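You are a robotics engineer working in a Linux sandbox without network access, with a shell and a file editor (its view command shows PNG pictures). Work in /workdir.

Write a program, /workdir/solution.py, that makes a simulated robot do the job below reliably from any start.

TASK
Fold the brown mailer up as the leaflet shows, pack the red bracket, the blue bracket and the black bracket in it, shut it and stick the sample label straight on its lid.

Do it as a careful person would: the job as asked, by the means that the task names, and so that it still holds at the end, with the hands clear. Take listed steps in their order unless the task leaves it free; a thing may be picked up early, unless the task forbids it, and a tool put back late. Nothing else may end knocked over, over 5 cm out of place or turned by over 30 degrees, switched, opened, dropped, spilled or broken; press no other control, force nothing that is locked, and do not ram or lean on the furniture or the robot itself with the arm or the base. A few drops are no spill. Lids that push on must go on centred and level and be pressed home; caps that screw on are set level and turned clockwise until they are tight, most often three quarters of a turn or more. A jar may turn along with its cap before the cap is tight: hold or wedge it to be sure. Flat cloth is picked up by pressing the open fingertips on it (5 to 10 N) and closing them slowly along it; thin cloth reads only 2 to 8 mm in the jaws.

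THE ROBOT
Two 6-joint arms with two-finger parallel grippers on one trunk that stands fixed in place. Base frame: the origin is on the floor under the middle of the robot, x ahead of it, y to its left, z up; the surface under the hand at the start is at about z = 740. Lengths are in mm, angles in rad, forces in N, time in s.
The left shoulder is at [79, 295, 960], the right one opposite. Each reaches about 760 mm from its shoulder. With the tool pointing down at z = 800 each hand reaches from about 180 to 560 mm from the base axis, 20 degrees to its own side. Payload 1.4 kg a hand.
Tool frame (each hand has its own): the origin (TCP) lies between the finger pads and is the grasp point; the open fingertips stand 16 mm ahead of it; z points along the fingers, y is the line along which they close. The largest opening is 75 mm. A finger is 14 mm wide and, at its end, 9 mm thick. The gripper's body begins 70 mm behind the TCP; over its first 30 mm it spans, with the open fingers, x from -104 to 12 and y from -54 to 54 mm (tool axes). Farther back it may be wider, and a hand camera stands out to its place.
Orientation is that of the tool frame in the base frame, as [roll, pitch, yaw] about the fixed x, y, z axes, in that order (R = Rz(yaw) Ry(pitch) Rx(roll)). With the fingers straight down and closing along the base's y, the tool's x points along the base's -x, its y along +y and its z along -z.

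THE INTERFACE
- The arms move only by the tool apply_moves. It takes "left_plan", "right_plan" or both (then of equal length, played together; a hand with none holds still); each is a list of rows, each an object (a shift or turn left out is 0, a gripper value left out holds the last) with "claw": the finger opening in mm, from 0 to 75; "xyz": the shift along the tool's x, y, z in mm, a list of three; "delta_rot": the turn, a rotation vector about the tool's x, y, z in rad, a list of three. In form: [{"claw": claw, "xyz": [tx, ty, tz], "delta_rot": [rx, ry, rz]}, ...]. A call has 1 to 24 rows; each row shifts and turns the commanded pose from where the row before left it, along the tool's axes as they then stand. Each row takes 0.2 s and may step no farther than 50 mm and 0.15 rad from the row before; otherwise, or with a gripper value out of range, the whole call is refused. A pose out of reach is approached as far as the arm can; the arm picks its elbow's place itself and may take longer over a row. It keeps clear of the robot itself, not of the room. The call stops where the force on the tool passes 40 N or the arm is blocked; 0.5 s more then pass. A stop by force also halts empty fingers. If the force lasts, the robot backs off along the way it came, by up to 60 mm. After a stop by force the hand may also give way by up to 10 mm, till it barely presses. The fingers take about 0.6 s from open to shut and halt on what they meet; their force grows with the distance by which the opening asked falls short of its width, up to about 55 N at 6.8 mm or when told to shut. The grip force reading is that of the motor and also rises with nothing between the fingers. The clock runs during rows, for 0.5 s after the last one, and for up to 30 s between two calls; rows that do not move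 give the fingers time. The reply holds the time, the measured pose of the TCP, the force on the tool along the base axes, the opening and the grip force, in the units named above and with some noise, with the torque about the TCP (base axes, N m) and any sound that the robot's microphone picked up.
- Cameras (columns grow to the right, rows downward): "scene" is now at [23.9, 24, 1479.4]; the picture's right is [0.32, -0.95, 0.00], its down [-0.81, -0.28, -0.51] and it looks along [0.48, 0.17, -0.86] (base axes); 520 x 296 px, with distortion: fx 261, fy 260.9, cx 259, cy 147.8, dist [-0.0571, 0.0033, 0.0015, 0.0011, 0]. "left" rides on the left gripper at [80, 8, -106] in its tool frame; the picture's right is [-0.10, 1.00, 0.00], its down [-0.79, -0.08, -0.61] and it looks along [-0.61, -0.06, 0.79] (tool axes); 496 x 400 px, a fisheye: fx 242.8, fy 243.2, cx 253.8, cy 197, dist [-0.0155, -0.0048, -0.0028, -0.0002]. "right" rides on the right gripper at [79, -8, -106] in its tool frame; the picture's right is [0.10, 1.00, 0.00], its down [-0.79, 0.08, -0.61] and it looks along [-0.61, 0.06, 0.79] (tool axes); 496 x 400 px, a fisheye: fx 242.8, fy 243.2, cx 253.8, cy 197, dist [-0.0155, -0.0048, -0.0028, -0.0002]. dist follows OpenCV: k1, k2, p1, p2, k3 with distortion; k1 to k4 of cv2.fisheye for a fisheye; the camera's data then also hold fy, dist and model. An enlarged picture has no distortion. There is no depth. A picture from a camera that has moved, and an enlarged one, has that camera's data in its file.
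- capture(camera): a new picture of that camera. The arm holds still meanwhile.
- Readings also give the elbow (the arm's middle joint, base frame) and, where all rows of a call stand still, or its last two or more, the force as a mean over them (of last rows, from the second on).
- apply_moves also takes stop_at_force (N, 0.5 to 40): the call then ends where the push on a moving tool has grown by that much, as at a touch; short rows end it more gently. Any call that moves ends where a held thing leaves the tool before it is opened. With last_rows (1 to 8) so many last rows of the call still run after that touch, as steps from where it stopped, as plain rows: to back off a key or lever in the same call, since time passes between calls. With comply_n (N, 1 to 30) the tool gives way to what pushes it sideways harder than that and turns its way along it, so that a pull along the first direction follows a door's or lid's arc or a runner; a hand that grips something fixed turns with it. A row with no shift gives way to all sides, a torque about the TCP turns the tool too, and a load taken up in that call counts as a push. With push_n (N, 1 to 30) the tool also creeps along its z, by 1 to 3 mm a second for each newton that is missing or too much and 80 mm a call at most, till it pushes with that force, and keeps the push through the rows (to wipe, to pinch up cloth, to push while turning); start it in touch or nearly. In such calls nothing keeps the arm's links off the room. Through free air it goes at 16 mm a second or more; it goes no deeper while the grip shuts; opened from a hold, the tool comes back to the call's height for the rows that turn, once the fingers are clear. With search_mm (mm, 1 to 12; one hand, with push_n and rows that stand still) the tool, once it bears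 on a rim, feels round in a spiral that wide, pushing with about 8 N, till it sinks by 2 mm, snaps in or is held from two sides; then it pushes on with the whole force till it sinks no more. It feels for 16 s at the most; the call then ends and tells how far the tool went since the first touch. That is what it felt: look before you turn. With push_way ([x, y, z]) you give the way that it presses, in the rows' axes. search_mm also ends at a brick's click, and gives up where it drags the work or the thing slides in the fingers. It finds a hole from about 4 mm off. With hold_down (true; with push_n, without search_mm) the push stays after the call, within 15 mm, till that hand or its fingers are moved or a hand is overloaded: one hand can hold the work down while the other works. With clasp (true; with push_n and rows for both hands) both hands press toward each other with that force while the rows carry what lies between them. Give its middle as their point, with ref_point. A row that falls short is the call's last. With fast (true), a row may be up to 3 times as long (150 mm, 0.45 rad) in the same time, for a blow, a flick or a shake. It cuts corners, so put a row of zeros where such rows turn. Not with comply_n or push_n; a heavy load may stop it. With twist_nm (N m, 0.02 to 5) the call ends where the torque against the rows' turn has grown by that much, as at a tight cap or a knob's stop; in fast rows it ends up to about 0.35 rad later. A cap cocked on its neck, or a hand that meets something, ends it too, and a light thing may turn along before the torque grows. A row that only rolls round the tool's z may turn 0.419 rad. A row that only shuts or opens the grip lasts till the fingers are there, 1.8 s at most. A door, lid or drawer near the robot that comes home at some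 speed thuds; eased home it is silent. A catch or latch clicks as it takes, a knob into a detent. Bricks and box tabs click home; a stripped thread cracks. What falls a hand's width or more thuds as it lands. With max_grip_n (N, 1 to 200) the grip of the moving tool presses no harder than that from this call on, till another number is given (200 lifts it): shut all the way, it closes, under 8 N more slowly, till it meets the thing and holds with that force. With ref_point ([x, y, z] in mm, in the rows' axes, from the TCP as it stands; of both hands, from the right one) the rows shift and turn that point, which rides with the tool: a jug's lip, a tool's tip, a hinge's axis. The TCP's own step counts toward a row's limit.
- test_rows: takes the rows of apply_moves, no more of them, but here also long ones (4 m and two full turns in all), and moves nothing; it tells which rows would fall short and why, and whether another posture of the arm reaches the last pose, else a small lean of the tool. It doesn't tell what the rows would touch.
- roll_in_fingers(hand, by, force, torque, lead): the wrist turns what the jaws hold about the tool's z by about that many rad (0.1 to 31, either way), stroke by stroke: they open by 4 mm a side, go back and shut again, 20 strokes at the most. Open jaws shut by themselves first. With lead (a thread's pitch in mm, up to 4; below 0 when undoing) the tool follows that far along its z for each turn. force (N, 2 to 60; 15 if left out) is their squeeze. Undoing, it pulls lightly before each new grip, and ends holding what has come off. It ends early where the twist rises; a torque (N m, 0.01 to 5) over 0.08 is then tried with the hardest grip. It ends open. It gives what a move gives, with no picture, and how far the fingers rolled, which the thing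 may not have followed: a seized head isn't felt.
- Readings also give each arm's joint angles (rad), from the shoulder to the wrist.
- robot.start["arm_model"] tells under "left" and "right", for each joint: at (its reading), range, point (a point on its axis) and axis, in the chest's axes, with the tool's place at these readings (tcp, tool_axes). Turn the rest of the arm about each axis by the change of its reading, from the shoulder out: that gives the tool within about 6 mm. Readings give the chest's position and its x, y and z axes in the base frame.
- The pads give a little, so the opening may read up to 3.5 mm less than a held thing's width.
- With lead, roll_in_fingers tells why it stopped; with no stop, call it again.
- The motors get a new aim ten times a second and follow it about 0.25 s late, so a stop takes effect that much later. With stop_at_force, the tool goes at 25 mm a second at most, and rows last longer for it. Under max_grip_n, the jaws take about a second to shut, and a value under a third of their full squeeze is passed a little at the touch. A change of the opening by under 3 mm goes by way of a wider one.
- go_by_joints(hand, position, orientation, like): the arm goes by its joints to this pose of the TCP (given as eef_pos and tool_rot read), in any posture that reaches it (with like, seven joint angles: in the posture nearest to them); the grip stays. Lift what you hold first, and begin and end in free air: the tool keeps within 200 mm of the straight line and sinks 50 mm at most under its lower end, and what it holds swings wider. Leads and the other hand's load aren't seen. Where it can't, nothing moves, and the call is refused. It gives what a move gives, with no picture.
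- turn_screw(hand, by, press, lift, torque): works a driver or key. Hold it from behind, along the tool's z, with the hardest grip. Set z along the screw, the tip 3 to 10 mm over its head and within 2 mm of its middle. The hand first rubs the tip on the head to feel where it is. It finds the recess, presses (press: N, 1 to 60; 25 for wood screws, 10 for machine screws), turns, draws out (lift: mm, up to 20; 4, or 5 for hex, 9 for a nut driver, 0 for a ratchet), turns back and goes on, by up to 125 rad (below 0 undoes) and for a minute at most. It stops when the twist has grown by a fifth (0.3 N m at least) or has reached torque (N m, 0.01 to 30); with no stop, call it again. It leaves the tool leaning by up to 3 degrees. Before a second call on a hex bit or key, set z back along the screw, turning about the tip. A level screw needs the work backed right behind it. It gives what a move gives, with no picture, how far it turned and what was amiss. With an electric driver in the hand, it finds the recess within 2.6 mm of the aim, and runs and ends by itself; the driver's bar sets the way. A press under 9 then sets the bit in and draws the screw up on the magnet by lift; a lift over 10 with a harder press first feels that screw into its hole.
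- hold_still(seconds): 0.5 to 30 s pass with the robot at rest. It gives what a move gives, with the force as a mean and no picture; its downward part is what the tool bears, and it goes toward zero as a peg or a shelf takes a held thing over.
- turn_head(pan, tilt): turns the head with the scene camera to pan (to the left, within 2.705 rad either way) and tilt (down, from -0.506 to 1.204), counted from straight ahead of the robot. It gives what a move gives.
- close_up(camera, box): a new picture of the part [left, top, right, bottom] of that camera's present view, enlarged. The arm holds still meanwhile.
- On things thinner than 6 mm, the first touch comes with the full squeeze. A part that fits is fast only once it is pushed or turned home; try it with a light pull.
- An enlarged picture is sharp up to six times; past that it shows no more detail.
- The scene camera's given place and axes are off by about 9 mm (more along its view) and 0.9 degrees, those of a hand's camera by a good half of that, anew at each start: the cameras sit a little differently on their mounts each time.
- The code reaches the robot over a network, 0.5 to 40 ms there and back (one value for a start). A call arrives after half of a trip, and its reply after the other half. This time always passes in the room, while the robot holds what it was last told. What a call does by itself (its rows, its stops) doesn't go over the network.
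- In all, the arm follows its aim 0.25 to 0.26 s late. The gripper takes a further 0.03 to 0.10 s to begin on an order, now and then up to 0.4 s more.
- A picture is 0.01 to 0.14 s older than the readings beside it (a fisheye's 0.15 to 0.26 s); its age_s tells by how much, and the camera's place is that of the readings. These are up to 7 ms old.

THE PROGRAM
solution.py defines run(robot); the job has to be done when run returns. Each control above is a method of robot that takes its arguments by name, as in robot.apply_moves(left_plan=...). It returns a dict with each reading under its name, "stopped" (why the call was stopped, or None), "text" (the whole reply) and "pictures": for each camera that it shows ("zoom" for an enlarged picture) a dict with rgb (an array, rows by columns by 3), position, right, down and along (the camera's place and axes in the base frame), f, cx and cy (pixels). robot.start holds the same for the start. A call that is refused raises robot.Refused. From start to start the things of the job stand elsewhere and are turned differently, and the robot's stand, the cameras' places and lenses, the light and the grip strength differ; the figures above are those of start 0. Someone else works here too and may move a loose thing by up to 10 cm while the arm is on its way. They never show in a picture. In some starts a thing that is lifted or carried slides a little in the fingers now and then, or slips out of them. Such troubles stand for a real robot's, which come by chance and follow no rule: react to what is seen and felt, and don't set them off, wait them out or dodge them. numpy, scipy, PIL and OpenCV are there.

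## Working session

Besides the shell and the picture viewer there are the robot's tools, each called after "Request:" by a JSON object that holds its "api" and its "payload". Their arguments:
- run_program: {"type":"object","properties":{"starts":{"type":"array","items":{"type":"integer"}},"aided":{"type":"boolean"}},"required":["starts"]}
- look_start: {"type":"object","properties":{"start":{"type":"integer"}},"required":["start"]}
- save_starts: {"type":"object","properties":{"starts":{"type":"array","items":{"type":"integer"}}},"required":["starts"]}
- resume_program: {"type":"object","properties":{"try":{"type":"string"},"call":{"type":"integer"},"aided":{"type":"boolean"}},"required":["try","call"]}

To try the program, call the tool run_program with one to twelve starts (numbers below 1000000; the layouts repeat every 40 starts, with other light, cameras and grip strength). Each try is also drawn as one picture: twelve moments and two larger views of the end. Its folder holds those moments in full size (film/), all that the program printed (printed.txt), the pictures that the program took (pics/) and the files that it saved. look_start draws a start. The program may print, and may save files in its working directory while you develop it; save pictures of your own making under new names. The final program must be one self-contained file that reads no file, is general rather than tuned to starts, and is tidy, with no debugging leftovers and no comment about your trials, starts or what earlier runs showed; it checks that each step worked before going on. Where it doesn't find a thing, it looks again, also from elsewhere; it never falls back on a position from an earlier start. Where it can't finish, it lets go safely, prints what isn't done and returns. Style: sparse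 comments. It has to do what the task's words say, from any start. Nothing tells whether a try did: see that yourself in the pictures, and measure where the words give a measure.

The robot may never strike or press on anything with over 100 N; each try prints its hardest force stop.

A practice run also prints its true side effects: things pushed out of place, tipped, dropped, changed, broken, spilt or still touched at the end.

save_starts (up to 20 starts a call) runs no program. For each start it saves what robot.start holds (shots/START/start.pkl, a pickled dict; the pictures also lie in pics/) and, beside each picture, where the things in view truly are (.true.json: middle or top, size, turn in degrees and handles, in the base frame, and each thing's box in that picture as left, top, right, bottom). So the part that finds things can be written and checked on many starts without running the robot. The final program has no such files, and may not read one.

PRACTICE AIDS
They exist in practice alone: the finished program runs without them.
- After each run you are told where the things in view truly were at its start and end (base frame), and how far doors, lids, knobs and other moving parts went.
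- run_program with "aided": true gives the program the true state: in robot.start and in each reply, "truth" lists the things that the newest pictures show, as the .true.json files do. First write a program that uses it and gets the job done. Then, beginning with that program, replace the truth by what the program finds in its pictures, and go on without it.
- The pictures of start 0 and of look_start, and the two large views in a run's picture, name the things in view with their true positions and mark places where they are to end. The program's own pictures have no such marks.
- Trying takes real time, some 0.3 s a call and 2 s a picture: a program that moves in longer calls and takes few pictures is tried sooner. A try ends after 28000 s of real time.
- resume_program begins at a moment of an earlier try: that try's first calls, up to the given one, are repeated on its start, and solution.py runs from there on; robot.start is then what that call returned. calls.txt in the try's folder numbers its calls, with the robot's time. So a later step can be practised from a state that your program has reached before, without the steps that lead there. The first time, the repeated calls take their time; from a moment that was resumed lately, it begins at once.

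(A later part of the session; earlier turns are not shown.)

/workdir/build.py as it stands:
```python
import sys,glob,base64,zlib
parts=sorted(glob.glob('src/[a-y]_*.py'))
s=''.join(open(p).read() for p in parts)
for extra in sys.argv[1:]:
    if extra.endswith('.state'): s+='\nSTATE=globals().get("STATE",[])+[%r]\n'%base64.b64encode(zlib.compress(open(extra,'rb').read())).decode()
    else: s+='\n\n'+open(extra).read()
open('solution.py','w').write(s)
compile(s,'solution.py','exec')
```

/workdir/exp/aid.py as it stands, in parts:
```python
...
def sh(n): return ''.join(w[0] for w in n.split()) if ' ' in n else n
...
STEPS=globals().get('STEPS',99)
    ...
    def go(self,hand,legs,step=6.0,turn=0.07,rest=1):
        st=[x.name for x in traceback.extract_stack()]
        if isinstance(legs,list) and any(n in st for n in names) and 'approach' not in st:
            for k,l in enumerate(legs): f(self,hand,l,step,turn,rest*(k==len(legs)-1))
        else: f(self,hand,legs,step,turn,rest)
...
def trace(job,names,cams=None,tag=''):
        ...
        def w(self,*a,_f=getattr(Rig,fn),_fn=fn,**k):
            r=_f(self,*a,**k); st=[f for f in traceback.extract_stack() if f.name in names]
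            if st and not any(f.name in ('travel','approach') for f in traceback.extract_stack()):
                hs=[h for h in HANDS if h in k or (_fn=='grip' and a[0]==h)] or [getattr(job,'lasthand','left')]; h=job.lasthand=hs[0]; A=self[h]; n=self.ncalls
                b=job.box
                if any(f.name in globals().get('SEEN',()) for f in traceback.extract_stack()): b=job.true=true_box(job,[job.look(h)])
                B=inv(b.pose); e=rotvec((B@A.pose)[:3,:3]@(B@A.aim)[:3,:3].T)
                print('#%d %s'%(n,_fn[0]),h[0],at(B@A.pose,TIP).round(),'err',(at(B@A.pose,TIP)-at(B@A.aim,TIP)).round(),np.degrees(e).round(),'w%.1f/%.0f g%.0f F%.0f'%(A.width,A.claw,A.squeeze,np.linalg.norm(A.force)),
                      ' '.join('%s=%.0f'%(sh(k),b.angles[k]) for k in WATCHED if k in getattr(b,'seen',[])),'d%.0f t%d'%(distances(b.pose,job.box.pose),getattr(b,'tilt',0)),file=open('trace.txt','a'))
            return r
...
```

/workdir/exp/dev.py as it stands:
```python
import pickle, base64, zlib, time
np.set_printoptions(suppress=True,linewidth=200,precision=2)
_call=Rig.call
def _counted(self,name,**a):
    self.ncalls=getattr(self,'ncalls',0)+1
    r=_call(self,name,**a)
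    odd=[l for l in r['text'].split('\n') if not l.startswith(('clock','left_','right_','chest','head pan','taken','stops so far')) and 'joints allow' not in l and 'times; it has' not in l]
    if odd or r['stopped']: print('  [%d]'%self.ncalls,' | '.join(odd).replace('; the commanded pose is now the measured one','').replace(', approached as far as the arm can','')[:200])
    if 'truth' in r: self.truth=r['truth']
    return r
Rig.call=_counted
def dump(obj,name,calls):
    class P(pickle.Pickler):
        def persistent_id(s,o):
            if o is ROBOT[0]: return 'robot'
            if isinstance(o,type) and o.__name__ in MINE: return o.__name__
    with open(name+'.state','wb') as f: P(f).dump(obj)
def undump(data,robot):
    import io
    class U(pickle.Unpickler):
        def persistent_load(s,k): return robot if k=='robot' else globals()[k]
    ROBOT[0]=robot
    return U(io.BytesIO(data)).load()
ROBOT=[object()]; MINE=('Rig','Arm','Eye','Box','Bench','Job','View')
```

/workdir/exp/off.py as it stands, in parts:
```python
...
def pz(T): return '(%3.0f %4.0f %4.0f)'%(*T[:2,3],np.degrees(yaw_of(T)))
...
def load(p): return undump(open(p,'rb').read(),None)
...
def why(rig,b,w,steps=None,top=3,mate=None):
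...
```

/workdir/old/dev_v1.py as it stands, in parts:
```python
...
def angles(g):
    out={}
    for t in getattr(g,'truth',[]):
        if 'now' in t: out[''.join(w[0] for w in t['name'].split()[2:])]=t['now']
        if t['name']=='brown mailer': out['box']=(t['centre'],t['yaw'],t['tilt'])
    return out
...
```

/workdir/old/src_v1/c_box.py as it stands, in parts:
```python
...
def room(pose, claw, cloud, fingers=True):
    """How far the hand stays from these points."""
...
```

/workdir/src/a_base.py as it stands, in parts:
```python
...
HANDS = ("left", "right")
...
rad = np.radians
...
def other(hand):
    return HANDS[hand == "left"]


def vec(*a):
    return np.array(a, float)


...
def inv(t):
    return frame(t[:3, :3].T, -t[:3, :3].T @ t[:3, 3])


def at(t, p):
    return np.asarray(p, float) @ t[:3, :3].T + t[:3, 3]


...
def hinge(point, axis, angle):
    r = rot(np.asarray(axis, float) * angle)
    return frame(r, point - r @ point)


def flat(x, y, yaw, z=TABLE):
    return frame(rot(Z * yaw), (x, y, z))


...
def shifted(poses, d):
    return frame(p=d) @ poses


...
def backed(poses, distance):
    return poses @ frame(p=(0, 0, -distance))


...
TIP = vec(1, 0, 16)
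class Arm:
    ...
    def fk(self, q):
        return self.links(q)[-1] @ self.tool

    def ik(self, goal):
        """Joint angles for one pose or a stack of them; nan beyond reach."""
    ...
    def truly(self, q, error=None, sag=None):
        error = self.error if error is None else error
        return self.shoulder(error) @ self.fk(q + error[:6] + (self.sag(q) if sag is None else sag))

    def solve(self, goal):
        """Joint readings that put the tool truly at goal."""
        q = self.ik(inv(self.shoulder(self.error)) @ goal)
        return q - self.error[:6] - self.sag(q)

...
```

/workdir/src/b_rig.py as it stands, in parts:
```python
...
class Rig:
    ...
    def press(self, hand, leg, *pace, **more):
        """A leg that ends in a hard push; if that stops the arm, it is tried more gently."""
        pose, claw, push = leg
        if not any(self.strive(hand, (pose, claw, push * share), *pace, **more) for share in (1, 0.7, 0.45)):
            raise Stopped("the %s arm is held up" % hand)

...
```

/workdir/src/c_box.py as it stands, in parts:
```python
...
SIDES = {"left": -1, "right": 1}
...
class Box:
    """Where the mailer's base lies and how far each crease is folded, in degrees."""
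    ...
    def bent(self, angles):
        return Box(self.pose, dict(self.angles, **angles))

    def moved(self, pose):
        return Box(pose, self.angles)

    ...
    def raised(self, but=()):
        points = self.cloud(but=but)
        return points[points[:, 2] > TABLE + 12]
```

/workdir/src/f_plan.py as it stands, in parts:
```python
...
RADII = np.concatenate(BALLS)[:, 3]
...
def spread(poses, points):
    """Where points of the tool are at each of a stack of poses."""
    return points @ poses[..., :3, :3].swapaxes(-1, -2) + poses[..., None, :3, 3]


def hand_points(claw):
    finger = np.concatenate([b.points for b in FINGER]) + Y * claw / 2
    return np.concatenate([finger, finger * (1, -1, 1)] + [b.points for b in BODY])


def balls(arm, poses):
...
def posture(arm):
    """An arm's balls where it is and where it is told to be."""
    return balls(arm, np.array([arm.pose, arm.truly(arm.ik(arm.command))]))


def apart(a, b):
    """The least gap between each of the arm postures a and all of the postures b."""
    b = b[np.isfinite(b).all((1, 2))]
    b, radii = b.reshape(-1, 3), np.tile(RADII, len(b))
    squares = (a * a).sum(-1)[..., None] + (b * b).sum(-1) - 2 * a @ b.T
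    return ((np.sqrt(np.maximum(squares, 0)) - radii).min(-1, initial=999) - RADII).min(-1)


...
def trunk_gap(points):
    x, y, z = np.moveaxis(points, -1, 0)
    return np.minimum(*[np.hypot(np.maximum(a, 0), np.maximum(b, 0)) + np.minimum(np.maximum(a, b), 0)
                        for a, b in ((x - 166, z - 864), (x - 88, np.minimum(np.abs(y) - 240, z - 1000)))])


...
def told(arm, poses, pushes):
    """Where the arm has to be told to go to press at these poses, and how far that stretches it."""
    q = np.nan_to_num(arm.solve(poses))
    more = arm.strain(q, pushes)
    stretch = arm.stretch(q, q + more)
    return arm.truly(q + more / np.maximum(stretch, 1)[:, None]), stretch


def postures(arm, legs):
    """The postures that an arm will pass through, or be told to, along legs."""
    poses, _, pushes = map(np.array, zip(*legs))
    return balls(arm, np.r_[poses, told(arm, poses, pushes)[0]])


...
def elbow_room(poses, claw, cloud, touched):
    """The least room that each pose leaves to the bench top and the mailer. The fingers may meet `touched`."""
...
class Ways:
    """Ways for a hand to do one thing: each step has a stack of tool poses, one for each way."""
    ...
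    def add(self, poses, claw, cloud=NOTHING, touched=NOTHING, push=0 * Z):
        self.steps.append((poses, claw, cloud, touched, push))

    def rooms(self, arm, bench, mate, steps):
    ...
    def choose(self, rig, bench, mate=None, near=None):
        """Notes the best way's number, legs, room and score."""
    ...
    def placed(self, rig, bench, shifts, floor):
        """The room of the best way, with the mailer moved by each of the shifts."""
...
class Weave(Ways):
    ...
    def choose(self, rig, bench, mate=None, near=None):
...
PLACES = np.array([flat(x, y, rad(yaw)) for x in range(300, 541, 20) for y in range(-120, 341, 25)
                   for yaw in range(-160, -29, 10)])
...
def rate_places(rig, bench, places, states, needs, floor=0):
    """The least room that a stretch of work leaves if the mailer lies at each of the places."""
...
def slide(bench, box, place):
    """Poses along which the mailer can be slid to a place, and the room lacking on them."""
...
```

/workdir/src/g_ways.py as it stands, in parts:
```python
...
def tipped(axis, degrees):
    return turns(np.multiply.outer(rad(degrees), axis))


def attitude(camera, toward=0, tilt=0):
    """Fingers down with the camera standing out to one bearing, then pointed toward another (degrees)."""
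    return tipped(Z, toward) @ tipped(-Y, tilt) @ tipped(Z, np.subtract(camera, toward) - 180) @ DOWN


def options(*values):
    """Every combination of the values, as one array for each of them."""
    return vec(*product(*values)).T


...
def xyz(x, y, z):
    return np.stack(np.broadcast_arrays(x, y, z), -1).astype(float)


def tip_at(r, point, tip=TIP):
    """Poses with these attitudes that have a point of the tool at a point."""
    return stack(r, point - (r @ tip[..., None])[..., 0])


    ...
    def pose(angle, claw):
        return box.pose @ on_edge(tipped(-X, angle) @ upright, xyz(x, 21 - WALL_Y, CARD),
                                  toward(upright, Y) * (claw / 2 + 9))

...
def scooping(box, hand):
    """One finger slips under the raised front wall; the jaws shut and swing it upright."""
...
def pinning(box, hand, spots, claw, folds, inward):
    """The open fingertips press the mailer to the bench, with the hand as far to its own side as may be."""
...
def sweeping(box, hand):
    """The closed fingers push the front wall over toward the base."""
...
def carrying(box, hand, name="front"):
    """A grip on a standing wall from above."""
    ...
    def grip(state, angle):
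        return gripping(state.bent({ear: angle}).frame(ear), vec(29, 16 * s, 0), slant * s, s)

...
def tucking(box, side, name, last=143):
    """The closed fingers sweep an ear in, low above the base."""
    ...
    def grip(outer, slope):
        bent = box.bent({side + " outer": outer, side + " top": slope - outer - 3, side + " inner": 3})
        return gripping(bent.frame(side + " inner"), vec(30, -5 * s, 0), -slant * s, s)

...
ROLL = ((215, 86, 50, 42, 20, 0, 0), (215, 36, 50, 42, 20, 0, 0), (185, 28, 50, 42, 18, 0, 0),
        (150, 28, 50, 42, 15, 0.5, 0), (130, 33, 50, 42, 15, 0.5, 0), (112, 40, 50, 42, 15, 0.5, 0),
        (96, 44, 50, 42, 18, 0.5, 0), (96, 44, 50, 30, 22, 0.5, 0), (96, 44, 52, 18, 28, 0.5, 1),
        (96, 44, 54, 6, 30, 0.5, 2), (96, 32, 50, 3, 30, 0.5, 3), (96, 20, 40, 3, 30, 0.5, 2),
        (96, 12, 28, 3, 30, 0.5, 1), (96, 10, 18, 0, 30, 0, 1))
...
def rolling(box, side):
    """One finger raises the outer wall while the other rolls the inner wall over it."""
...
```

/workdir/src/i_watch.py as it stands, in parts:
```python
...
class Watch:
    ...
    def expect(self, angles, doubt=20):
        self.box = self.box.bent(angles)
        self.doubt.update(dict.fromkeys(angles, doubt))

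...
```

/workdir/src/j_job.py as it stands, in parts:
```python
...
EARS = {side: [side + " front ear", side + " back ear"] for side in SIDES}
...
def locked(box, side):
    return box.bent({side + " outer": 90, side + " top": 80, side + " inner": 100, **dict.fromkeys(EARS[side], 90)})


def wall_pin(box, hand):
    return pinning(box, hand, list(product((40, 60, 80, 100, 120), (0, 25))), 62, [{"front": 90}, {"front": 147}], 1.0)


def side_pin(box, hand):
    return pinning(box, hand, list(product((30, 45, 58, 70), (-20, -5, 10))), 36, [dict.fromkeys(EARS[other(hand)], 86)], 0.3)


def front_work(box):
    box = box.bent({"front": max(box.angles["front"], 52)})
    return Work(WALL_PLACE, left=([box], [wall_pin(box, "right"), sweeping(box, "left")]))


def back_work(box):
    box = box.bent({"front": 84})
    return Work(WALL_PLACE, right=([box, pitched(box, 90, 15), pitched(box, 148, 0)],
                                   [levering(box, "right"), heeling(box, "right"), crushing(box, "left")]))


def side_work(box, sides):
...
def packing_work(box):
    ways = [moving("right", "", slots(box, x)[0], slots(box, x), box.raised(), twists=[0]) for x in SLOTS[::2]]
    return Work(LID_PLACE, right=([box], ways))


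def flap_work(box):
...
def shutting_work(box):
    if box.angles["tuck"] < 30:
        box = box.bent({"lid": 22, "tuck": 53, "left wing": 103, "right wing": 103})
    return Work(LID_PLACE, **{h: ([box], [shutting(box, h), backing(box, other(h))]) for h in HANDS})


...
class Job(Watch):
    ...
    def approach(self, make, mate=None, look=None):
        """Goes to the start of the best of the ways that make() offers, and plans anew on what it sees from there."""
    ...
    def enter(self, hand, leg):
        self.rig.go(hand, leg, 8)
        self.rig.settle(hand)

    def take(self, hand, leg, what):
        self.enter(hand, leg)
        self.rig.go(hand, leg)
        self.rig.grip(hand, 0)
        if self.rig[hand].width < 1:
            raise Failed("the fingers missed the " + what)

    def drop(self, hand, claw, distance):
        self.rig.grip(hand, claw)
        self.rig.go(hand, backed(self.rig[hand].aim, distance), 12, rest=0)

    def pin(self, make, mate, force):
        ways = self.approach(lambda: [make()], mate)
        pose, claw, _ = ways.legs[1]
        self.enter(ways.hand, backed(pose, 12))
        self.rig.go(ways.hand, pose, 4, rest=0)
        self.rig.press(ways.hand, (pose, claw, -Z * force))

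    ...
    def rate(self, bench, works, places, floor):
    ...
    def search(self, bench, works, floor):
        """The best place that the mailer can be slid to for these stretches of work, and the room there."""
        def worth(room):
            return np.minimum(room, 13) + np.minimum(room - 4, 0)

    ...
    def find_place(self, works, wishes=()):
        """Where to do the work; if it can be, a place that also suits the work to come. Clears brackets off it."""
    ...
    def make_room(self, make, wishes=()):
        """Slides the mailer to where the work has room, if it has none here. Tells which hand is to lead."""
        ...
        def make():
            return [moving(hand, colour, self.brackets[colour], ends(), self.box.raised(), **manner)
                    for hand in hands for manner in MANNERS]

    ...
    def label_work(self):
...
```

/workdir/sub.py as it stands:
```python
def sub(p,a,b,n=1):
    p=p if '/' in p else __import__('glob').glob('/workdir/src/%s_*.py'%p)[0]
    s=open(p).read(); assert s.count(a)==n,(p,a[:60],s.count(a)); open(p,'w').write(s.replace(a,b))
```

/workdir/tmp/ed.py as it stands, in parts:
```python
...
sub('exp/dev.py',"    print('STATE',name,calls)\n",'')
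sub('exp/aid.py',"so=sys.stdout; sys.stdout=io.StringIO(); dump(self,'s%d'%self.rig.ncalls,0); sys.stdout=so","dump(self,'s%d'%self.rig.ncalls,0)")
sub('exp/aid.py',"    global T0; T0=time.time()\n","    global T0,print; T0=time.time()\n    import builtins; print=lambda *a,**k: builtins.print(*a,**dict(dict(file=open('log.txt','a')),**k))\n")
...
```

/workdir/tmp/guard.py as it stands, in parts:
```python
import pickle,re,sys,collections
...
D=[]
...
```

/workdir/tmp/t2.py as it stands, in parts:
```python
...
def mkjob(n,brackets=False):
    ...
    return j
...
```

```bash
cd /workdir; cat > tmp/e.py <<'E'
from sub import sub
sub('j','''    def search(self, bench, works, floor):''','''    def search(self, bench, works, floor, effort=8):''')
sub('j','''30 * 2 ** np.arange(7)):''','''30 * 2 ** np.arange(7))[:effort]:''')
sub('j','''[*works, *wishes], 4) if''','''[*works, *wishes], 4, 5) if''')
sub('g','''# The trailing finger's place''','''def squaring(box, side, name):
    """A grip on a tucked ear pulls its wall upright."""
    s, way = SIDES[side], 1 if "front" in name else -1
    forward, y = options((22, 30, 38, 45), (16, 22))
    ways, r = Ways(side, np.abs(forward - 30) / 8 - y / 6), tipped(X, forward) @ attitude(-90)
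    poses = box.pose @ tip_at(r, xyz(s * 91, -way * y, 30))
    rest = np.r_[box.raised(EARS[side]), box.bent({"front": 90, "back": 90}).raised(EARS[side])]
    pulled = shifted(poses, way * 5 * box.pose[:3, 1] - 3 * Z)
    ways.add(backed(poses, 50), 30, rest)
    ways.add(poses, 30, rest)
    ways.add(pulled, 0, push=way * 1.5 * box.pose[:3, 1] - 2 * Z)
    ways.add(backed(pulled, 50), 24)
    return ways


# The trailing finger's place''')
sub('g','''        (96, 44, 50, 42, 18, 0.5, 0), (96, 44, 50, 30, 22, 0.5, 0), (96, 44, 52, 18, 28, 0.5, 1),
        (96, 44, 54, 6, 30, 0.5, 2), (96, 32, 50, 3, 30, 0.5, 3), (96, 20, 40, 3, 30, 0.5, 2),
        (96, 12, 28, 3, 30, 0.5, 1), (96, 10, 18, 0, 30, 0, 1))
CLICK = ((99, 30, 28, -3, 30, 0, 0), (99, 30, 12, -6, 30, 0, 0), (97, 14, 12, -6, 30, 0, 8))
LEAVE = ((104, 22, 36, 0, 30, 0, 0), (104, 80, 36, 0, 30, 0, 0))
''','''        (96, 44, 50, 42, 18, 0.5, 0), (96, 44, 50, 30, 22, 0.5, 0), (96, 44, 50, 18, 28, 0.5, 1),
        (96, 40, 47, 8, 30, 0.5, 2), (96, 33, 41, 3, 30, 0.5, 3), (96, 24, 31, 2, 30, 0.5, 2),
        (96, 13, 24, 0, 30, 0.5, 1))
CLICK = ((97, 9, 11, -4, 30, 0, 0), (99, 12, 24, -2, 30, 0, 0), (99, 30, 24, -3, 30, 0, 0), (99, 30, 12, -6, 30, 0, 0),
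         (97, 14, 12, -6, 30, 0, 8), (99, 12, 24, -2, 30, 0, 0))
LEAVE = ((104, 22, 60, 0, 30, 0, 0), (108, 84, 60, 0, 30, 0, 0))


def clamping(box, side):
    """A grip on a finished side wall, twisted a little so that it bears the far side down."""
    s = SIDES[side]
    y, slant, flip = options((-24, -8, 8), (0, 12, 24, 36, 48), (1, -1))
    ways, wall = Ways(side, np.abs(y) / 12 + slant / 24), flap(side) + EARS[side]
    poses = box.pose @ tip_at(tipped(X, slant) @ attitude(-90 * flip), xyz(s * 90, y, 20))
    ways.add(backed(poses, 60), 30, box.raised(wall))
    ways.add(poses, 30, box.raised(wall))
    ways.add(box.pose @ hinge(vec(s * 90, 0, 0), Y, -s * rad(3)) @ inv(box.pose) @ poses, 6.5, push=-14 * Z)
    return ways
''')
sub('g','''def flap(side):''','''EARS = {side: [side + " front ear", side + " back ear"] for side in SIDES}


def flap(side):''')
sub('g','''flap(side) + [side + " front ear", side + " back ear"]''','''flap(side) + EARS[side]''')
sub('j','''EARS = {side: [side + " front ear", side + " back ear"] for side in SIDES}
''','')
sub('j','''def side_pin(box, hand):
''','''def side_pin(box, hand):
    if box.angles[hand + " inner"] > 85:
        return clamping(box, hand)
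''')
sub('j','''        pose, claw, _ = ways.legs[1]
        self.enter(ways.hand, backed(pose, 12))
        self.rig.go(ways.hand, pose, 4, rest=0)
        self.rig.press(ways.hand, (pose, claw, -Z * force))

    def unpin(self, hand):
        arm = self.rig[hand]
        self.rig.go(hand, [arm.aim, backed(arm.aim, 40)], 15, rest=0)
''','''        (pose, claw, _), (held, grip, _) = ways.legs[1], ways.legs[-1]
        self.enter(ways.hand, backed(pose, 12))
        self.rig.go(ways.hand, pose, 4, rest=0)
        if grip < claw:
            self.rig.grip(ways.hand, grip)
        self.rig.press(ways.hand, (held, grip, -Z * force))
        return ways.legs

    def unpin(self, hand, legs):
        self.rig.go(hand, legs[1][0], 15, rest=0)
        self.rig.grip(hand, legs[1][1], 0)
        self.rig.go(hand, legs[0][0], 15, rest=0)
''')
sub('j','''        self.pin(lambda: wall_pin(''','''        pinned = self.pin(lambda: wall_pin(''')
sub('j','''        self.expect({"front": 85})
        self.unpin(other(hand))''','''        self.expect({"front": 85})
        self.unpin(other(hand), pinned)''')
sub('j','''        self.pin(lambda: side_pin(self.box, other(side)), self.postures(rolling(self.box, side)), 17)
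''','''        pinned = self.pin(lambda: side_pin(self.box, other(side)), self.postures(rolling(self.box, side)), 17)
''')
sub('j','''        self.roll(side)
        self.unpin(other(side))''','''        for name in EARS[side] if not self.locked else ():
            self.square(side, name)
        self.roll(side)
        self.unpin(other(side), pinned)''')
sub('j','''    def roll(self, side):
''','''    def square(self, side, name):
        legs = self.approach(lambda: [squaring(self.box, side, name)]).legs
        self.take(side, legs[1], name)
        self.rig.go(side, legs[2], 3, rest=5)
        self.rig.go(side, legs[2][0], rest=0)
        self.drop(side, 24, 50)
        self.expect({name: 88, name.split()[1]: 86}, 6)

    def roll(self, side):
''')
sub('j','''legs[len(ROLL):-len(LEAVE)] * 2:''','''legs[len(ROLL):-len(LEAVE)] * 3:''')
sub('j','''        sides = [side for side in SIDES if side not in self.locked]
''','''        sides = [side for side in SIDES if side not in self.locked]
        sides = [side for side in sides if max(self.box.angles[name] for name in EARS[side]) > 50] or sides
''')
E
python3 tmp/e.py
cat > tmp/t3.py <<'E'
exec(open('/workdir/exp/off.py').read())
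for run,st,p in (('127_start38',449,(420,205,-100)),('127_start2',465,(405,202,-88)),('127_start16',387,(440,105,-90))):
    j=load('runs/%s/s%d.state'%(run,st)); j.box=j.box.moved(flat(p[0],p[1],rad(p[2]))); h=j.locked[0]; s=other(h)
    m=j.postures(rolling(j.box,s)); w=j.choose([side_pin(j.box,h)],m); print(run,h,'clamp room %.0f'%w.room,w.way); why(j.rig,j.bench,w,mate=m,top=2)
    m=postures(j.rig[h],w.legs[-1:])
    for n in EARS[s]: print('  tuck %.0f'%j.choose([tucking(j.box,s,n)],m).room,end='')
    b=j.box.bent(dict.fromkeys(EARS[s],85)); print('  roll %.0f'%j.choose([rolling(b,s)],m).room,end='')
    b=b.bent({s+' outer':40,s+' top':30})
    for n in EARS[s]: w=j.choose([squaring(b,s,n)],m); print('  square %.0f (%d)'%(w.room,w.way),end='')
    print()
j=load('runs/127_start4/s340.state'); j.box=Box(flat(484,158,rad(-90)),{'front':84,'back':84,'right front ear':85,'right back ear':-11})
m=j.postures(rolling(j.box,'right')); w=j.choose([side_pin(j.box,'left')],m); print('pin',w.room); m=postures(j.rig['left'],w.legs[-1:])
w=tucking(j.box,'right','right back ear'); print(j.choose([w]).room,j.choose([w],m).room)
for st in w.steps: why(j.rig,j.bench,w,[st],1,m)
E
OMP_NUM_THREADS=1 python3 tmp/t3.py
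```

```text
127_start38 left clamp room -11 12
   reachable 10 of 30
    12 {'own': -11, 'mate': -13} z [ 0.2  -0.04 -0.98] x [-0.96  0.17 -0.21]
    0 {'own': -17, 'mate': 0} z [ 0.  0. -1.] x [-0.98  0.17  0.  ]
  tuck 2  tuck 6  roll -7  square 6 (4)  square 6 (6)
127_start2 left clamp room 0 14
   reachable 9 of 30
    4 {'mate': -5} z [ 0.41  0.01 -0.91] x [-0.91 -0.03 -0.41]
    14 {'mate': -7} z [ 0.41  0.01 -0.91] x [-0.91 -0.03 -0.41]
  tuck 2  tuck 7  roll 0  square 6 (1)  square 3 (5)
127_start16 right clamp room 1 16
   reachable 13 of 30
    8 {'own': -4, 'mate': -3} z [ 0.74  0.   -0.67] x [-0.67 -0.   -0.74]
    28 {'own': 6, 'mate': -6} z [ 0.74  0.   -0.67] x [-0.67 -0.   -0.74]
  tuck 7  tuck 9  roll 1  square 6 (3)  square 6 (4)
pin 10.744275897090006
-9.729248046875 -9.729248046875
   reachable 184 of 1460
    281 {} z [ 0.44  0.52 -0.73] x [ 0.8  -0.6   0.05]
   reachable 161 of 1460
    1230 {'own': -8, 'feeder': -7} z [ 0.44  0.52 -0.73] x [-0.8  -0.13 -0.58]
   reachable 178 of 1460
    863 {'own': -4, 'feeder': 3} z [ 0.67  0.12 -0.73] x [-0.27  0.96 -0.09]
   reachable 251 of 1460
    901 {'own': 0, 'feeder': 0, 'label': 2} z [ 0.34  0.2  -0.92] x [-0.58  0.81 -0.04]
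   reachable 274 of 1460
    864 {'own': 8} z [ 0.59  0.34 -0.73] x [-0.36  0.92  0.14]
   reachable 274 of 1460
    1010 {} z [ 0.59  0.34 -0.73] x [-0.71  0.64 -0.28]
   reachable 247 of 1460
    1011 {'own': 6} z [ 0.44  0.52 -0.73] x [-0.8   0.6  -0.05]
   reachable 218 of 1460
    173 {'own': 6} z [ 0.13  0.37 -0.92] x [ 0.6  -0.77 -0.22]
   reachable 196 of 1460
    191 {'own': 7} z [ 0.19  0.51 -0.84] x [ 0.62 -0.72 -0.3 ]
```

```bash
cd /workdir; cat > tmp/t3.py <<'E'
exec(open('/workdir/exp/off.py').read())
j=load('runs/127_start4/s340.state'); print({sh(k):round(v) for k,v in j.box.angles.items() if abs(v)>1})
for p in ((480,155),(484,158)):
  for e in (-5,-11):
    j.box=Box(flat(*p,rad(-90)),{'front':84,'back':84,'right front ear':85,'right back ear':e})
    w=tucking(j.box,'right','right back ear'); print(p,e,'%.0f'%j.choose([w]).room,w.placed(j.rig,j.bench,np.eye(4)[None],-12),j.rate(j.bench,[side_work(j.box,['right'])],j.box.pose[None],-12),j.rate(j.bench,[side_work(j.box,['left'])],j.box.pose[None],-12))
print(pz(j.label), j.bench.front)
E
OMP_NUM_THREADS=1 python3 tmp/t3.py
```

```text
{'front': 83, 'back': 85, 'lfe': -8, 'rfe': -5, 'rbe': -5, 'rw': -9}
(480, 155) -5 -6 [-99.] [-99.] [1.3]
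(480, 155) -11 -6 [-99.] [-99.] [1.3]
(484, 158) -5 -6 [-99.] [-99.] [-99.]
(484, 158) -11 -10 [-99.] [-99.] [-99.]
(582 -109 -70) 286.0
```

```bash
cd /workdir; cat > tmp/t3.py <<'E'
exec(open('/workdir/tmp/t2.py').read().split("if __name__")[0])
j=mkjob(6)
for p in ((430,115,-90),(420,205,-100),(405,202,-88),(440,80,-90),(440,155,-80),(380,150,-90)):
  for h in HANDS:
    s=other(h); b=locked(Box(flat(p[0],p[1],rad(p[2])),{'front':85,'back':85}),h); j.box=b
    r=j.choose([rolling(b,s)]); m=postures(j.rig[s],r.legs); out='%s %-5s roll %3.0f |'%(p,h,r.room)
    pin=pinning(b,h,list(product((20,30,45,58,70),(-20,-5,10))),36,[dict.fromkeys(EARS[s],86)],0.3)
    for w in (pin,clamping(b,h)):
        own=np.min([elbow_room(*st[:4]) for st in w.steps],0); f0=w.rooms(j.rig[h],j.bench,None,w.steps); f=w.rooms(j.rig[h],j.bench,m,w.steps); f[own<4]=-99
        k=f.argmax(); T=inv(b.pose)@w.steps[1][0][k]; aside=(SIDES[h]*at(T,hand_points(36))[:,0]).min()
        out+=' room %3.0f (solo %3.0f n%d) tip %s z %s aside %.0f |'%(f[k],f0[k],(f>0).sum(),at(T,TIP)[:2].round(),T[:3,2].round(1),aside)
    print(out)
E
OMP_NUM_THREADS=1 python3 tmp/t3.py
```

```text
(430, 115, -90) left  roll  44 | room  -2 (solo   7 n0) tip [-30.  -5.] z [ 0.6  0.  -0.8] aside -9 | room  -0 (solo   7 n0) tip [-90. -24.] z [ 0.   0.2 -1. ] aside 34 |
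(430, 115, -90) right roll  15 | room   4 (solo   7 n2) tip [30. -5.] z [-0.6  0.  -0.8] aside -9 | room   1 (solo  13 n2) tip [90. -8.] z [ 0.   0.6 -0.8] aside 34 |
(420, 205, -100) left  roll  21 | room -17 (solo  10 n0) tip [-20.  -5.] z [ 0.6  0.  -0.8] aside -19 | room -13 (solo   7 n0) tip [-90. -24.] z [-0.   0.2 -1. ] aside 34 |
(420, 205, -100) right roll -78 | room   5 (solo   5 n2) tip [ 20. -20.] z [-0.5 -0.1 -0.8] aside -32 | room  -7 (solo   9 n0) tip [90. -8.] z [ 0.   0.4 -0.9] aside 34 |
(405, 202, -88) left  roll  24 | room  -8 (solo   7 n0) tip [-30.  -5.] z [ 0.6 -0.  -0.8] aside -9 | room   1 (solo  15 n2) tip [-90.  -8.] z [ 0.   0.4 -0.9] aside 34 |
(405, 202, -88) right roll -85 | room   5 (solo   5 n2) tip [ 20. -20.] z [-0.5 -0.1 -0.8] aside -32 | room   1 (solo   1 n3) tip [ 90. -24.] z [ 0.   0.2 -1. ] aside 34 |
(440, 80, -90) left  roll  29 | room  -1 (solo   7 n0) tip [-30.  -5.] z [ 0.6  0.  -0.8] aside -9 | room   1 (solo   7 n1) tip [-90. -24.] z [ 0.   0.2 -1. ] aside 34 |
(440, 80, -90) right roll  49 | room   4 (solo   7 n1) tip [30. -5.] z [-0.6  0.  -0.8] aside -9 | room   3 (solo   8 n1) tip [90.  8.] z [ 0.   0.7 -0.7] aside 34 |
(440, 155, -80) left  roll  22 | room  -1 (solo   7 n0) tip [-30.  -5.] z [ 0.6  0.  -0.8] aside -9 | room   3 (solo   7 n1) tip [-90. -24.] z [-0.   0.2 -1. ] aside 34 |
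(440, 155, -80) right roll -23 | room   7 (solo   7 n4) tip [30. -5.] z [-0.6  0.  -0.8] aside -9 | room   7 (solo   7 n3) tip [ 90. -24.] z [-0.   0.2 -1. ] aside 34 |
(380, 150, -90) left  roll  36 | room  -8 (solo   7 n0) tip [-30.  -5.] z [ 0.6  0.  -0.8] aside -9 | room  -4 (solo   8 n0) tip [-90.  -8.] z [ 0.   0.4 -0.9] aside 34 |
(380, 150, -90) right roll -28 | room   4 (solo   7 n2) tip [30. -5.] z [-0.6  0.  -0.8] aside -9 | room  -3 (solo  -2 n0) tip [90. -8.] z [ 0.   0.6 -0.8] aside 34 |
```

```bash
cd /workdir; cat > tmp/e.py <<'E'
from sub import sub
sub('f','''def posture(arm):
    """An arm's balls where it is and where it is told to be."""
    return balls(arm, np.array([arm.pose, arm.truly(arm.ik(arm.command))]))
''','''def posture(arm):
    """An arm's balls where the robot takes it to be, and where it is told to be."""
    return balls(arm, np.array([arm.read, arm.command]))


def as_read(arm, poses):
    return arm.fk(arm.solve(poses))
''')
sub('f','''    return balls(arm, np.r_[poses, told(arm, poses, pushes)[0]])''','''    return balls(arm, as_read(arm, np.r_[poses, told(arm, poses, pushes)[0]]))''')
sub('f','''        postures = [(b, hand)]
''','''        stances = [(poses[k], b, hand)]
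''')
sub('f','''            postures.append((balls(arm, orders), spread(orders, hand_points(claw))))
        for b, hand in postures:
            found += [(trunk_gap(b) - RADII).min(1), trunk_gap(hand).min(1)] + ([] if mate is None else [0.7 * apart(b, mate) - 10])
''','''            stances.append((orders, balls(arm, orders), spread(orders, hand_points(claw))))
        for stance, b, hand in stances:
            found += [(trunk_gap(b) - RADII).min(1), trunk_gap(hand).min(1)]
            if mate is not None:
                found.append(0.7 * apart(balls(arm, as_read(arm, stance)), mate) - 4)
''')
sub('g','''6.5, push=-14 * Z)''','''6.5, push=-10 * Z)''')
sub('j','''    def pin(self, make, mate, force):''','''    def pin(self, make, mate):''')
sub('j','''(held, grip, _) = ways''','''(held, grip, push) = ways''')
sub('j','''(held, grip, -Z * force))''','''(held, grip, 1.25 * push))''')
sub('j','''self.postures(sweeping(self.box, hand)), 18)''','''self.postures(sweeping(self.box, hand)))''')
sub('j','''self.postures(rolling(self.box, side)), 17)''','''self.postures(rolling(self.box, side)))''')
sub('j','''                if room[k] > floor and worth(room[k]) - cost[chunk[k]] > top:
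                    left = room[k] + min(slide(bench, self.box, PLACES[chunk[k]])[1], 0)
''','''                if room[k] > floor and worth(room[k]) - cost[chunk[k]] > top:
                    missed = self.rate(bench, works, PLACES[chunk[k]] @ MISSES, -12).min()
                    left = min(room[k], max(missed + 6, room[k] - 10)) + min(slide(bench, self.box, PLACES[chunk[k]])[1], 0)
''')
sub('f','''

def distances(''','''MISSES = np.array([flat(5 * x, 5 * y, rad(1.5 * x * y), 0) for x in (-1, 1) for y in (-1, 1)])


def distances(''')
sub('j','''        work = make(self.box)
        return max(work, key=lambda lead: rate_places(self.rig, self.bench, self.box.pose[None], *work[lead], -12)[0])
''','''        places = np.array([place, self.box.pose])
        return max(work, key=lambda lead: np.maximum(rate_places(self.rig, self.bench, places, *work[lead], -12), -15).sum())
''')
sub('j','''    def make_room(self, make, wishes=()):
        """Slides the mailer to where the work has room, if it has none here. Tells which hand is to lead."""
        work = make(self.box)
        place = self.find_place([work], wishes)
''','''    def make_room(self, work, wishes=(), enough=99):
        """Slides the mailer to where the work has room, unless it has enough here. Tells which hand is to lead."""
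        place = self.box.pose
        if self.rate(self.bench, [work], place[None], -12)[0] < enough:
            place = self.find_place([work], wishes)
''')
sub('j','self.make_room(front_work)','self.make_room(front_work(self.box))')
sub('j','self.make_room(back_work)','self.make_room(back_work(self.box))')
sub('j','''self.make_room(lambda box: side_work(box, sides),
                                      [side_work(self.box, [side]) for side in sides] if len(sides) > 1 else ())''','''self.make_room(side_work(self.box, sides),
                                      [side_work(self.box, [side]) for side in sides] if len(sides) > 1 else ())''')
sub('j','self.make_room(packing_work,','self.make_room(packing_work(self.box),')
sub('j','self.make_room(flap_work,','self.make_room(flap_work(self.box),')
sub('j','self.make_room(lambda box: shutting_work(box), [self.label_work()])','self.make_room(shutting_work(self.box), enough=-4)')
E
python3 tmp/e.py; grep -n "make_room\|mate" src/j_job.py | head -40; cat exp/dry.py | head -50; OMP_NUM_THREADS=1 python3 tmp/t3.py
```

```text
107:    def choose(self, choices, mate=None, near=None):
109:            ways.choose(self.rig, self.bench, posture(self.rig[other(ways.hand)]) if mate is None else mate, near)
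124:    def approach(self, make, mate=None, look=None):
126:        ways = self.choose(make(), mate)
133:            ways = self.choose(make(), mate, start)
156:    def pin(self, make, mate):
157:        ways = self.approach(lambda: [make()], mate)
300:    def make_room(self, work, wishes=(), enough=99):
388:        rig, hand = self.rig, self.make_room(front_work(self.box))
417:        rig, hand = self.rig, self.make_room(back_work(self.box))
424:                mate = np.r_[posture(rig[hand]), postures(rig[hand], holding)]
425:                legs = self.approach(lambda: [crushing(box, helper)], mate, lambda _: None).legs
505:                side = self.make_room(side_work(self.box, sides),
570:            self.make_room(packing_work(self.box), [flap_work(self.box)])
616:        rig, holder = self.rig, self.make_room(flap_work(self.box), [shutting_work(self.box), self.label_work()])
638:        rig, hand = self.rig, self.make_room(shutting_work(self.box), enough=-4)
"dry run with ideal physics"
exec(open('/workdir/tmp/t2.py').read().split("if __name__")[0])
import traceback
class Refused(Exception): pass
def dry(n,angles=None,pose=None,locked_=(),packed=False):
    j=mkjob(n,not packed); rig=j.rig; rig.robot=types.SimpleNamespace(Refused=Refused)
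    if angles: j.box=Box(pose if pose is not None else j.box.pose,angles)
    for s in locked_: j.locked.append(s); j.box=locked(j.box,s)
    if packed: j.packed=list(BRACKETS)
    def play(rows,restore=True):
        for h,(p,c) in rows[-1].items():
            a=rig[h]; a.command=p; a.claw=c; a.q=a.want; a.width=max(c,3); a.squeeze=9
        if any(f.name=='roll' for f in traceback.extract_stack()): rig.clicks+=0.2
    rig.play=play; rig.call=lambda *a,**k: None
    j.observe=lambda hand=None: None; j.spot=lambda *a: None; j.spot_label=lambda *a: None
    ap=j.approach
    def approach(make,mate=None,look=None):
        t=time.time(); w=ap(make,mate,look); print('   %s/%s %s room %.0f %.0fs'%(*[f.name for f in traceback.extract_stack()[-3:-1]],w.hand,w.room,time.time()-t),flush=True); return w
    j.approach=approach; fp=j.find_place
    def find_place(works,wishes=()):
        t=time.time(); p=fp(works,wishes); print('   place',pz(p),'%.0f'%j.rate(j.bench,works,p[None],-12)[0],['%.0f'%j.rate(j.bench,[w],p[None],-12)[0] for w in wishes],'%.0fs'%(time.time()-t)); return p
    j.find_place=find_place; pe=j.pending
    def pending():
        w,s=pe(); print(w,pz(j.box.pose),flush=True); return w,s
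    j.pending=pending
    return j
if __name__=='__main__':
    j=dry(int(sys.argv[1])); j.work()
(430, 115, -90) left  roll -13 | room  -3 (solo   5 n0) tip [-20. -20.] z [ 0.5 -0.1 -0.8] aside -32 | room   8 (solo  15 n5) tip [-90.  -8.] z [ 0.   0.4 -0.9] aside 34 |
(430, 115, -90) right roll  15 | room   7 (solo   7 n4) tip [30. -5.] z [-0.6  0.  -0.8] aside -9 | room   7 (solo  13 n6) tip [90. -8.] z [ 0.   0.6 -0.8] aside 34 |
(420, 205, -100) left  roll -14 | room -13 (solo   7 n0) tip [-30.  -5.] z [ 0.6  0.  -0.8] aside -9 | room  -4 (solo   7 n0) tip [-90. -24.] z [-0.   0.2 -1. ] aside 34 |
(420, 205, -100) right roll -78 | room   7 (solo   7 n4) tip [30. -5.] z [-0.6  0.  -0.8] aside -9 | room  -1 (solo   9 n0) tip [90. -8.] z [ 0.   0.4 -0.9] aside 34 |
(405, 202, -88) left  roll -23 | room  -7 (solo   5 n0) tip [-20. -20.] z [ 0.5 -0.1 -0.8] aside -32 | room   6 (solo   7 n2) tip [-90. -24.] z [ 0.   0.4 -0.9] aside 34 |
(405, 202, -88) right roll -85 | room   7 (solo   7 n4) tip [30. -5.] z [-0.6  0.  -0.8] aside -9 | room   6 (solo  12 n6) tip [ 90. -24.] z [ 0.   0.4 -0.9] aside 34 |
(440, 80, -90) left  roll -14 | room   5 (solo   7 n3) tip [-30.  -5.] z [ 0.6  0.  -0.8] aside -9 | room   6 (solo   7 n4) tip [-90. -24.] z [ 0.   0.2 -1. ] aside 34 |
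(440, 80, -90) right roll  49 | room   7 (solo   7 n4) tip [30. -5.] z [-0.6  0.  -0.8] aside -9 | room   8 (solo   8 n6) tip [90.  8.] z [ 0.   0.7 -0.7] aside 34 |
(440, 155, -80) left  roll -16 | room   4 (solo   7 n2) tip [-30.  -5.] z [ 0.6  0.  -0.8] aside -9 | room   7 (solo   7 n4) tip [-90. -24.] z [-0.   0.2 -1. ] aside 34 |
(440, 155, -80) right roll -23 | room   8 (solo  10 n5) tip [20. -5.] z [-0.6  0.  -0.8] aside -19 | room   8 (solo   8 n6) tip [90.  8.] z [ 0.   0.7 -0.7] aside 34 |
(380, 150, -90) left  roll -16 | room  -8 (solo   5 n0) tip [-20. -20.] z [ 0.5 -0.1 -0.8] aside -32 | room   2 (solo   8 n2) tip [-90.  -8.] z [ 0.   0.4 -0.9] aside 34 |
(380, 150, -90) right roll -28 | room   7 (solo   7 n4) tip [30. -5.] z [-0.6  0.  -0.8] aside -9 | room   3 (solo   6 n4) tip [90. -8.] z [ 0.   0.6 -0.8] aside 34 |
```

```bash
cd /workdir; cat > tmp/e.py <<'E'
from sub import sub
sub('f','np.array([arm.read, arm.command])','np.array([arm.fk(arm.q), arm.command])')
sub('g','''    """A grip on a finished side wall, twisted a little so that it bears the far side down."""
    s = SIDES[side]
''','''    """A light grip on a finished side wall."""
    s = SIDES[side]
''')
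sub('g','''    ways.add(box.pose @ hinge(vec(s * 90, 0, 0), Y, -s * rad(3)) @ inv(box.pose) @ poses, 6.5, push=-10 * Z)
    return ways
''','''    ways.grip = 6.5
    return ways
''')
sub('f','''        self.hand, self.cost, self.but, self.steps = hand, cost, but, []
''','''        self.hand, self.cost, self.but, self.steps, self.grip = hand, cost, but, [], 0
''')
sub('j','''    if box.angles[hand + " inner"] > 85:
        return clamping(box, hand)
    return pinning(''','''    """Holds the mailer down on one side. A grip on the finished wall is twisted so that it bears the far side down."""
    if box.angles[hand + " inner"] > 85:
        ways, s = clamping(box, hand), SIDES[hand]
        twist = box.pose @ hinge(vec(s * 90, 0, 0), Y, -s * rad(3)) @ inv(box.pose)
        ways.add(twist @ ways.steps[1][0], ways.grip, push=-10 * Z)
        return ways
    return pinning(''')
sub('j','''    def take(self, hand, leg, what):
        self.enter(hand, leg)
        self.rig.go(hand, leg)
        self.rig.grip(hand, 0)
        if self.rig[hand].width < 1:''','''    def take(self, hand, leg, what, claw=0):
        self.enter(hand, leg)
        self.rig.go(hand, leg)
        self.rig.grip(hand, claw)
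        if self.rig[hand].width < claw + 1:''')
sub('j','''        for hand in HANDS:
            ways = carrying(box, hand) if box.angles["front"] > 72 else scooping(box, hand)
''','''        grip = clamping if box.angles["lid"] > 12 else carrying if box.angles["front"] > 72 else scooping
        for hand in HANDS:
            ways = grip(box, hand)
''')
sub('j','''"""Grips on the front wall; the farther''','''"""Grips on a wall; the farther''')
sub('j','''            self.take(hand, legs[1], "front wall")
        rig.go(hand, list(ways.paths''','''            self.take(hand, legs[1], "wall", ways.grip)
        rig.go(hand, list(ways.paths''')
E
python3 tmp/e.py; (OMP_NUM_THREADS=1 timeout 500 python3 exp/dry.py 6 > tmp/d6.txt 2>&1 &  OMP_NUM_THREADS=1 timeout 500 python3 exp/dry.py 38 > tmp/d38.txt 2>&1; wait); cat tmp/d6.txt | tr '\n' ';' | sed 's/  */ /g; s/ room//g'; echo; echo; cat tmp/d38.txt | tr '\n' ';' | sed 's/  */ /g; s/ room//g'
```

```text
raise the front wall (451 53 -86); lift_front/pry_front left 48 0s;raise the front wall (451 53 -86); lift_front/pry_front left 26 0s;raise the front wall (451 53 -86); place (480 180 -140) 14 ['14'] 1s; lift_front/haul left 9 1s;set the front wall upright (480 180 -140); place (440 180 -130) 22 [] 0s; make_room/haul left 32 1s; set_front/pin right 11 1s; work/set_front left 10 2s;set the back wall upright (440 180 -130); place (420 230 -120) 17 [] 1s; make_room/haul left 25 0s; set_back/take_ear left 25 0s; set_back/take_ear right 15 0s; work/set_back left 9 0s;close the sides (420 230 -120); place (400 105 -90) 17 ['15', '17'] 10s; make_room/haul left 25 0s; fold_side/pin left 11 3s; fold_side/tuck_ear right 9 2s; fold_side/tuck_ear right 2 2s; fold_side/curl right 22 0s; fold_side/lift right 37 0s; fold_side/square right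 6 0s; fold_side/square right 6 0s; fold_side/roll right 27 0s;close the sides (400 105 -90); place (400 105 -90) 15 [] 1s; fold_side/pin right 5 0s; fold_side/tuck_ear left 11 2s; fold_side/tuck_ear left 4 2s; fold_side/curl left 20 0s; fold_side/lift left 40 0s; fold_side/roll left 6 0s;pack the brackets (400 105 -90); place (420 -70 -90) 13 ['13'] 5s; make_room/haul left 28 0s; pack/carry right 5 1s;pack the brackets (420 -70 -90); pack/carry right 10 1s;pack the brackets (420 -70 -90); pack/carry right 5 1s;fold the wings and the tuck (420 -70 -90); place (380 -120 -100) 12 ['21', '21'] 13s; make_room/haul left 28 0s; work/fold_flaps left 20 0s; fold_wing/bend right 12 0s; fold_flaps/fold_wing right 15 0s; fold_flaps/bend left 15 0s; fold_wing/bend left 10 0s; fold_flaps/fold_wing left 5 0s;shut the lid (380 -120 -100); work/shut right 9 2s; work/shut left 10 1s;stick the label on (375 -119 -100); work/stick right 6 0s; work/stick left 23 0s; work/stick left 38 0s;None (375 -119 -100);

raise the front wall (404 88 -58); lift_front/pry_front left 48 0s;raise the front wall (404 88 -58); lift_front/pry_front left 38 0s;raise the front wall (404 88 -58); place (420 205 -140) 13 ['-16'] 2s; lift_front/haul left 6 1s;set the front wall upright (420 205 -140); place (420 205 -140) 13 [] 0s; set_front/pin right 8 1s; work/set_front left 16 2s;set the back wall upright (420 205 -140); place (380 280 -110) 7 [] 3s; make_room/haul left 25 0s; set_back/take_ear left 25 0s; set_back/take_ear right 7 0s; work/set_back left 9 1s;close the sides (380 280 -110); place (420 105 -90) 19 ['19', '-99'] 16s; make_room/haul left 25 0s; fold_side/pin right 10 2s; fold_side/tuck_ear left 11 2s; fold_side/tuck_ear left 4 3s; fold_side/curl left 22 0s; fold_side/lift left 50 0s; fold_side/square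 left 6 0s; fold_side/square left 5 0s; fold_side/roll left 35 0s;close the sides (420 105 -90); place (380 180 -90) 18 [] 6s; make_room/haul left 28 0s; fold_side/pin left 5 0s; fold_side/tuck_ear right 9 2s; fold_side/tuck_ear right -3 2s; fold_side/curl right 20 0s; fold_side/lift right 47 0s; fold_side/roll right 4 0s;pack the brackets (380 180 -90); place (440 -20 -90) 14 ['11'] 5s; make_room/haul left 28 0s; pack/carry left 7 1s;pack the brackets (440 -20 -90); pack/carry right 6 1s;pack the brackets (440 -20 -90); pack/carry right 5 1s;fold the wings and the tuck (440 -20 -90); place (400 -120 -100) 14 ['22', '50'] 10s; make_room/haul left 28 0s; work/fold_flaps left 20 0s; fold_wing/bend right 18 0s; fold_flaps/fold_wing right 15 0s; fold_flaps/bend left 18 0s; fold_wing/bend left 19 0s; fold_flaps/fold_wing left 4 0s;shut the lid (400 -120 -100); work/shut right 10 2s; work/shut left 23 1s;stick the label on (395 -119 -100); work/stick left 6 0s; work/stick right 23 0s; work/stick right 50 0s;None (395 -119 -100);
```

```bash
cd /workdir; cat > tmp/cfg.py <<'E'
STOP=(); MAXFAIL=3; STEPS=20; SEEN=('seat','roll','square'); WATCHED=[s+' '+p for s in SIDES for p in ('outer','top','inner')]+['front','back','lid','tuck']
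def prepare(job): trace(job,('haul','set_front','set_back','close_side','pack','fold_flaps','shut','stick'))
E
python3 - <<'E'
from sub import sub
sub('exp/aid.py',"' '.join('%s=%.0f'%(sh(k),b.angles[k]) for k in WATCHED if k in getattr(b,'seen',[]))","' '.join('%s=%.0f'%(sh(k),b.angles[k]) for k in WATCHED if k in getattr(b,'seen',[]) and abs(b.angles[k])>2.5)")
E
python3 build.py exp/dev.py tmp/cfg.py exp/aid.py
```

```text
(no output)
```

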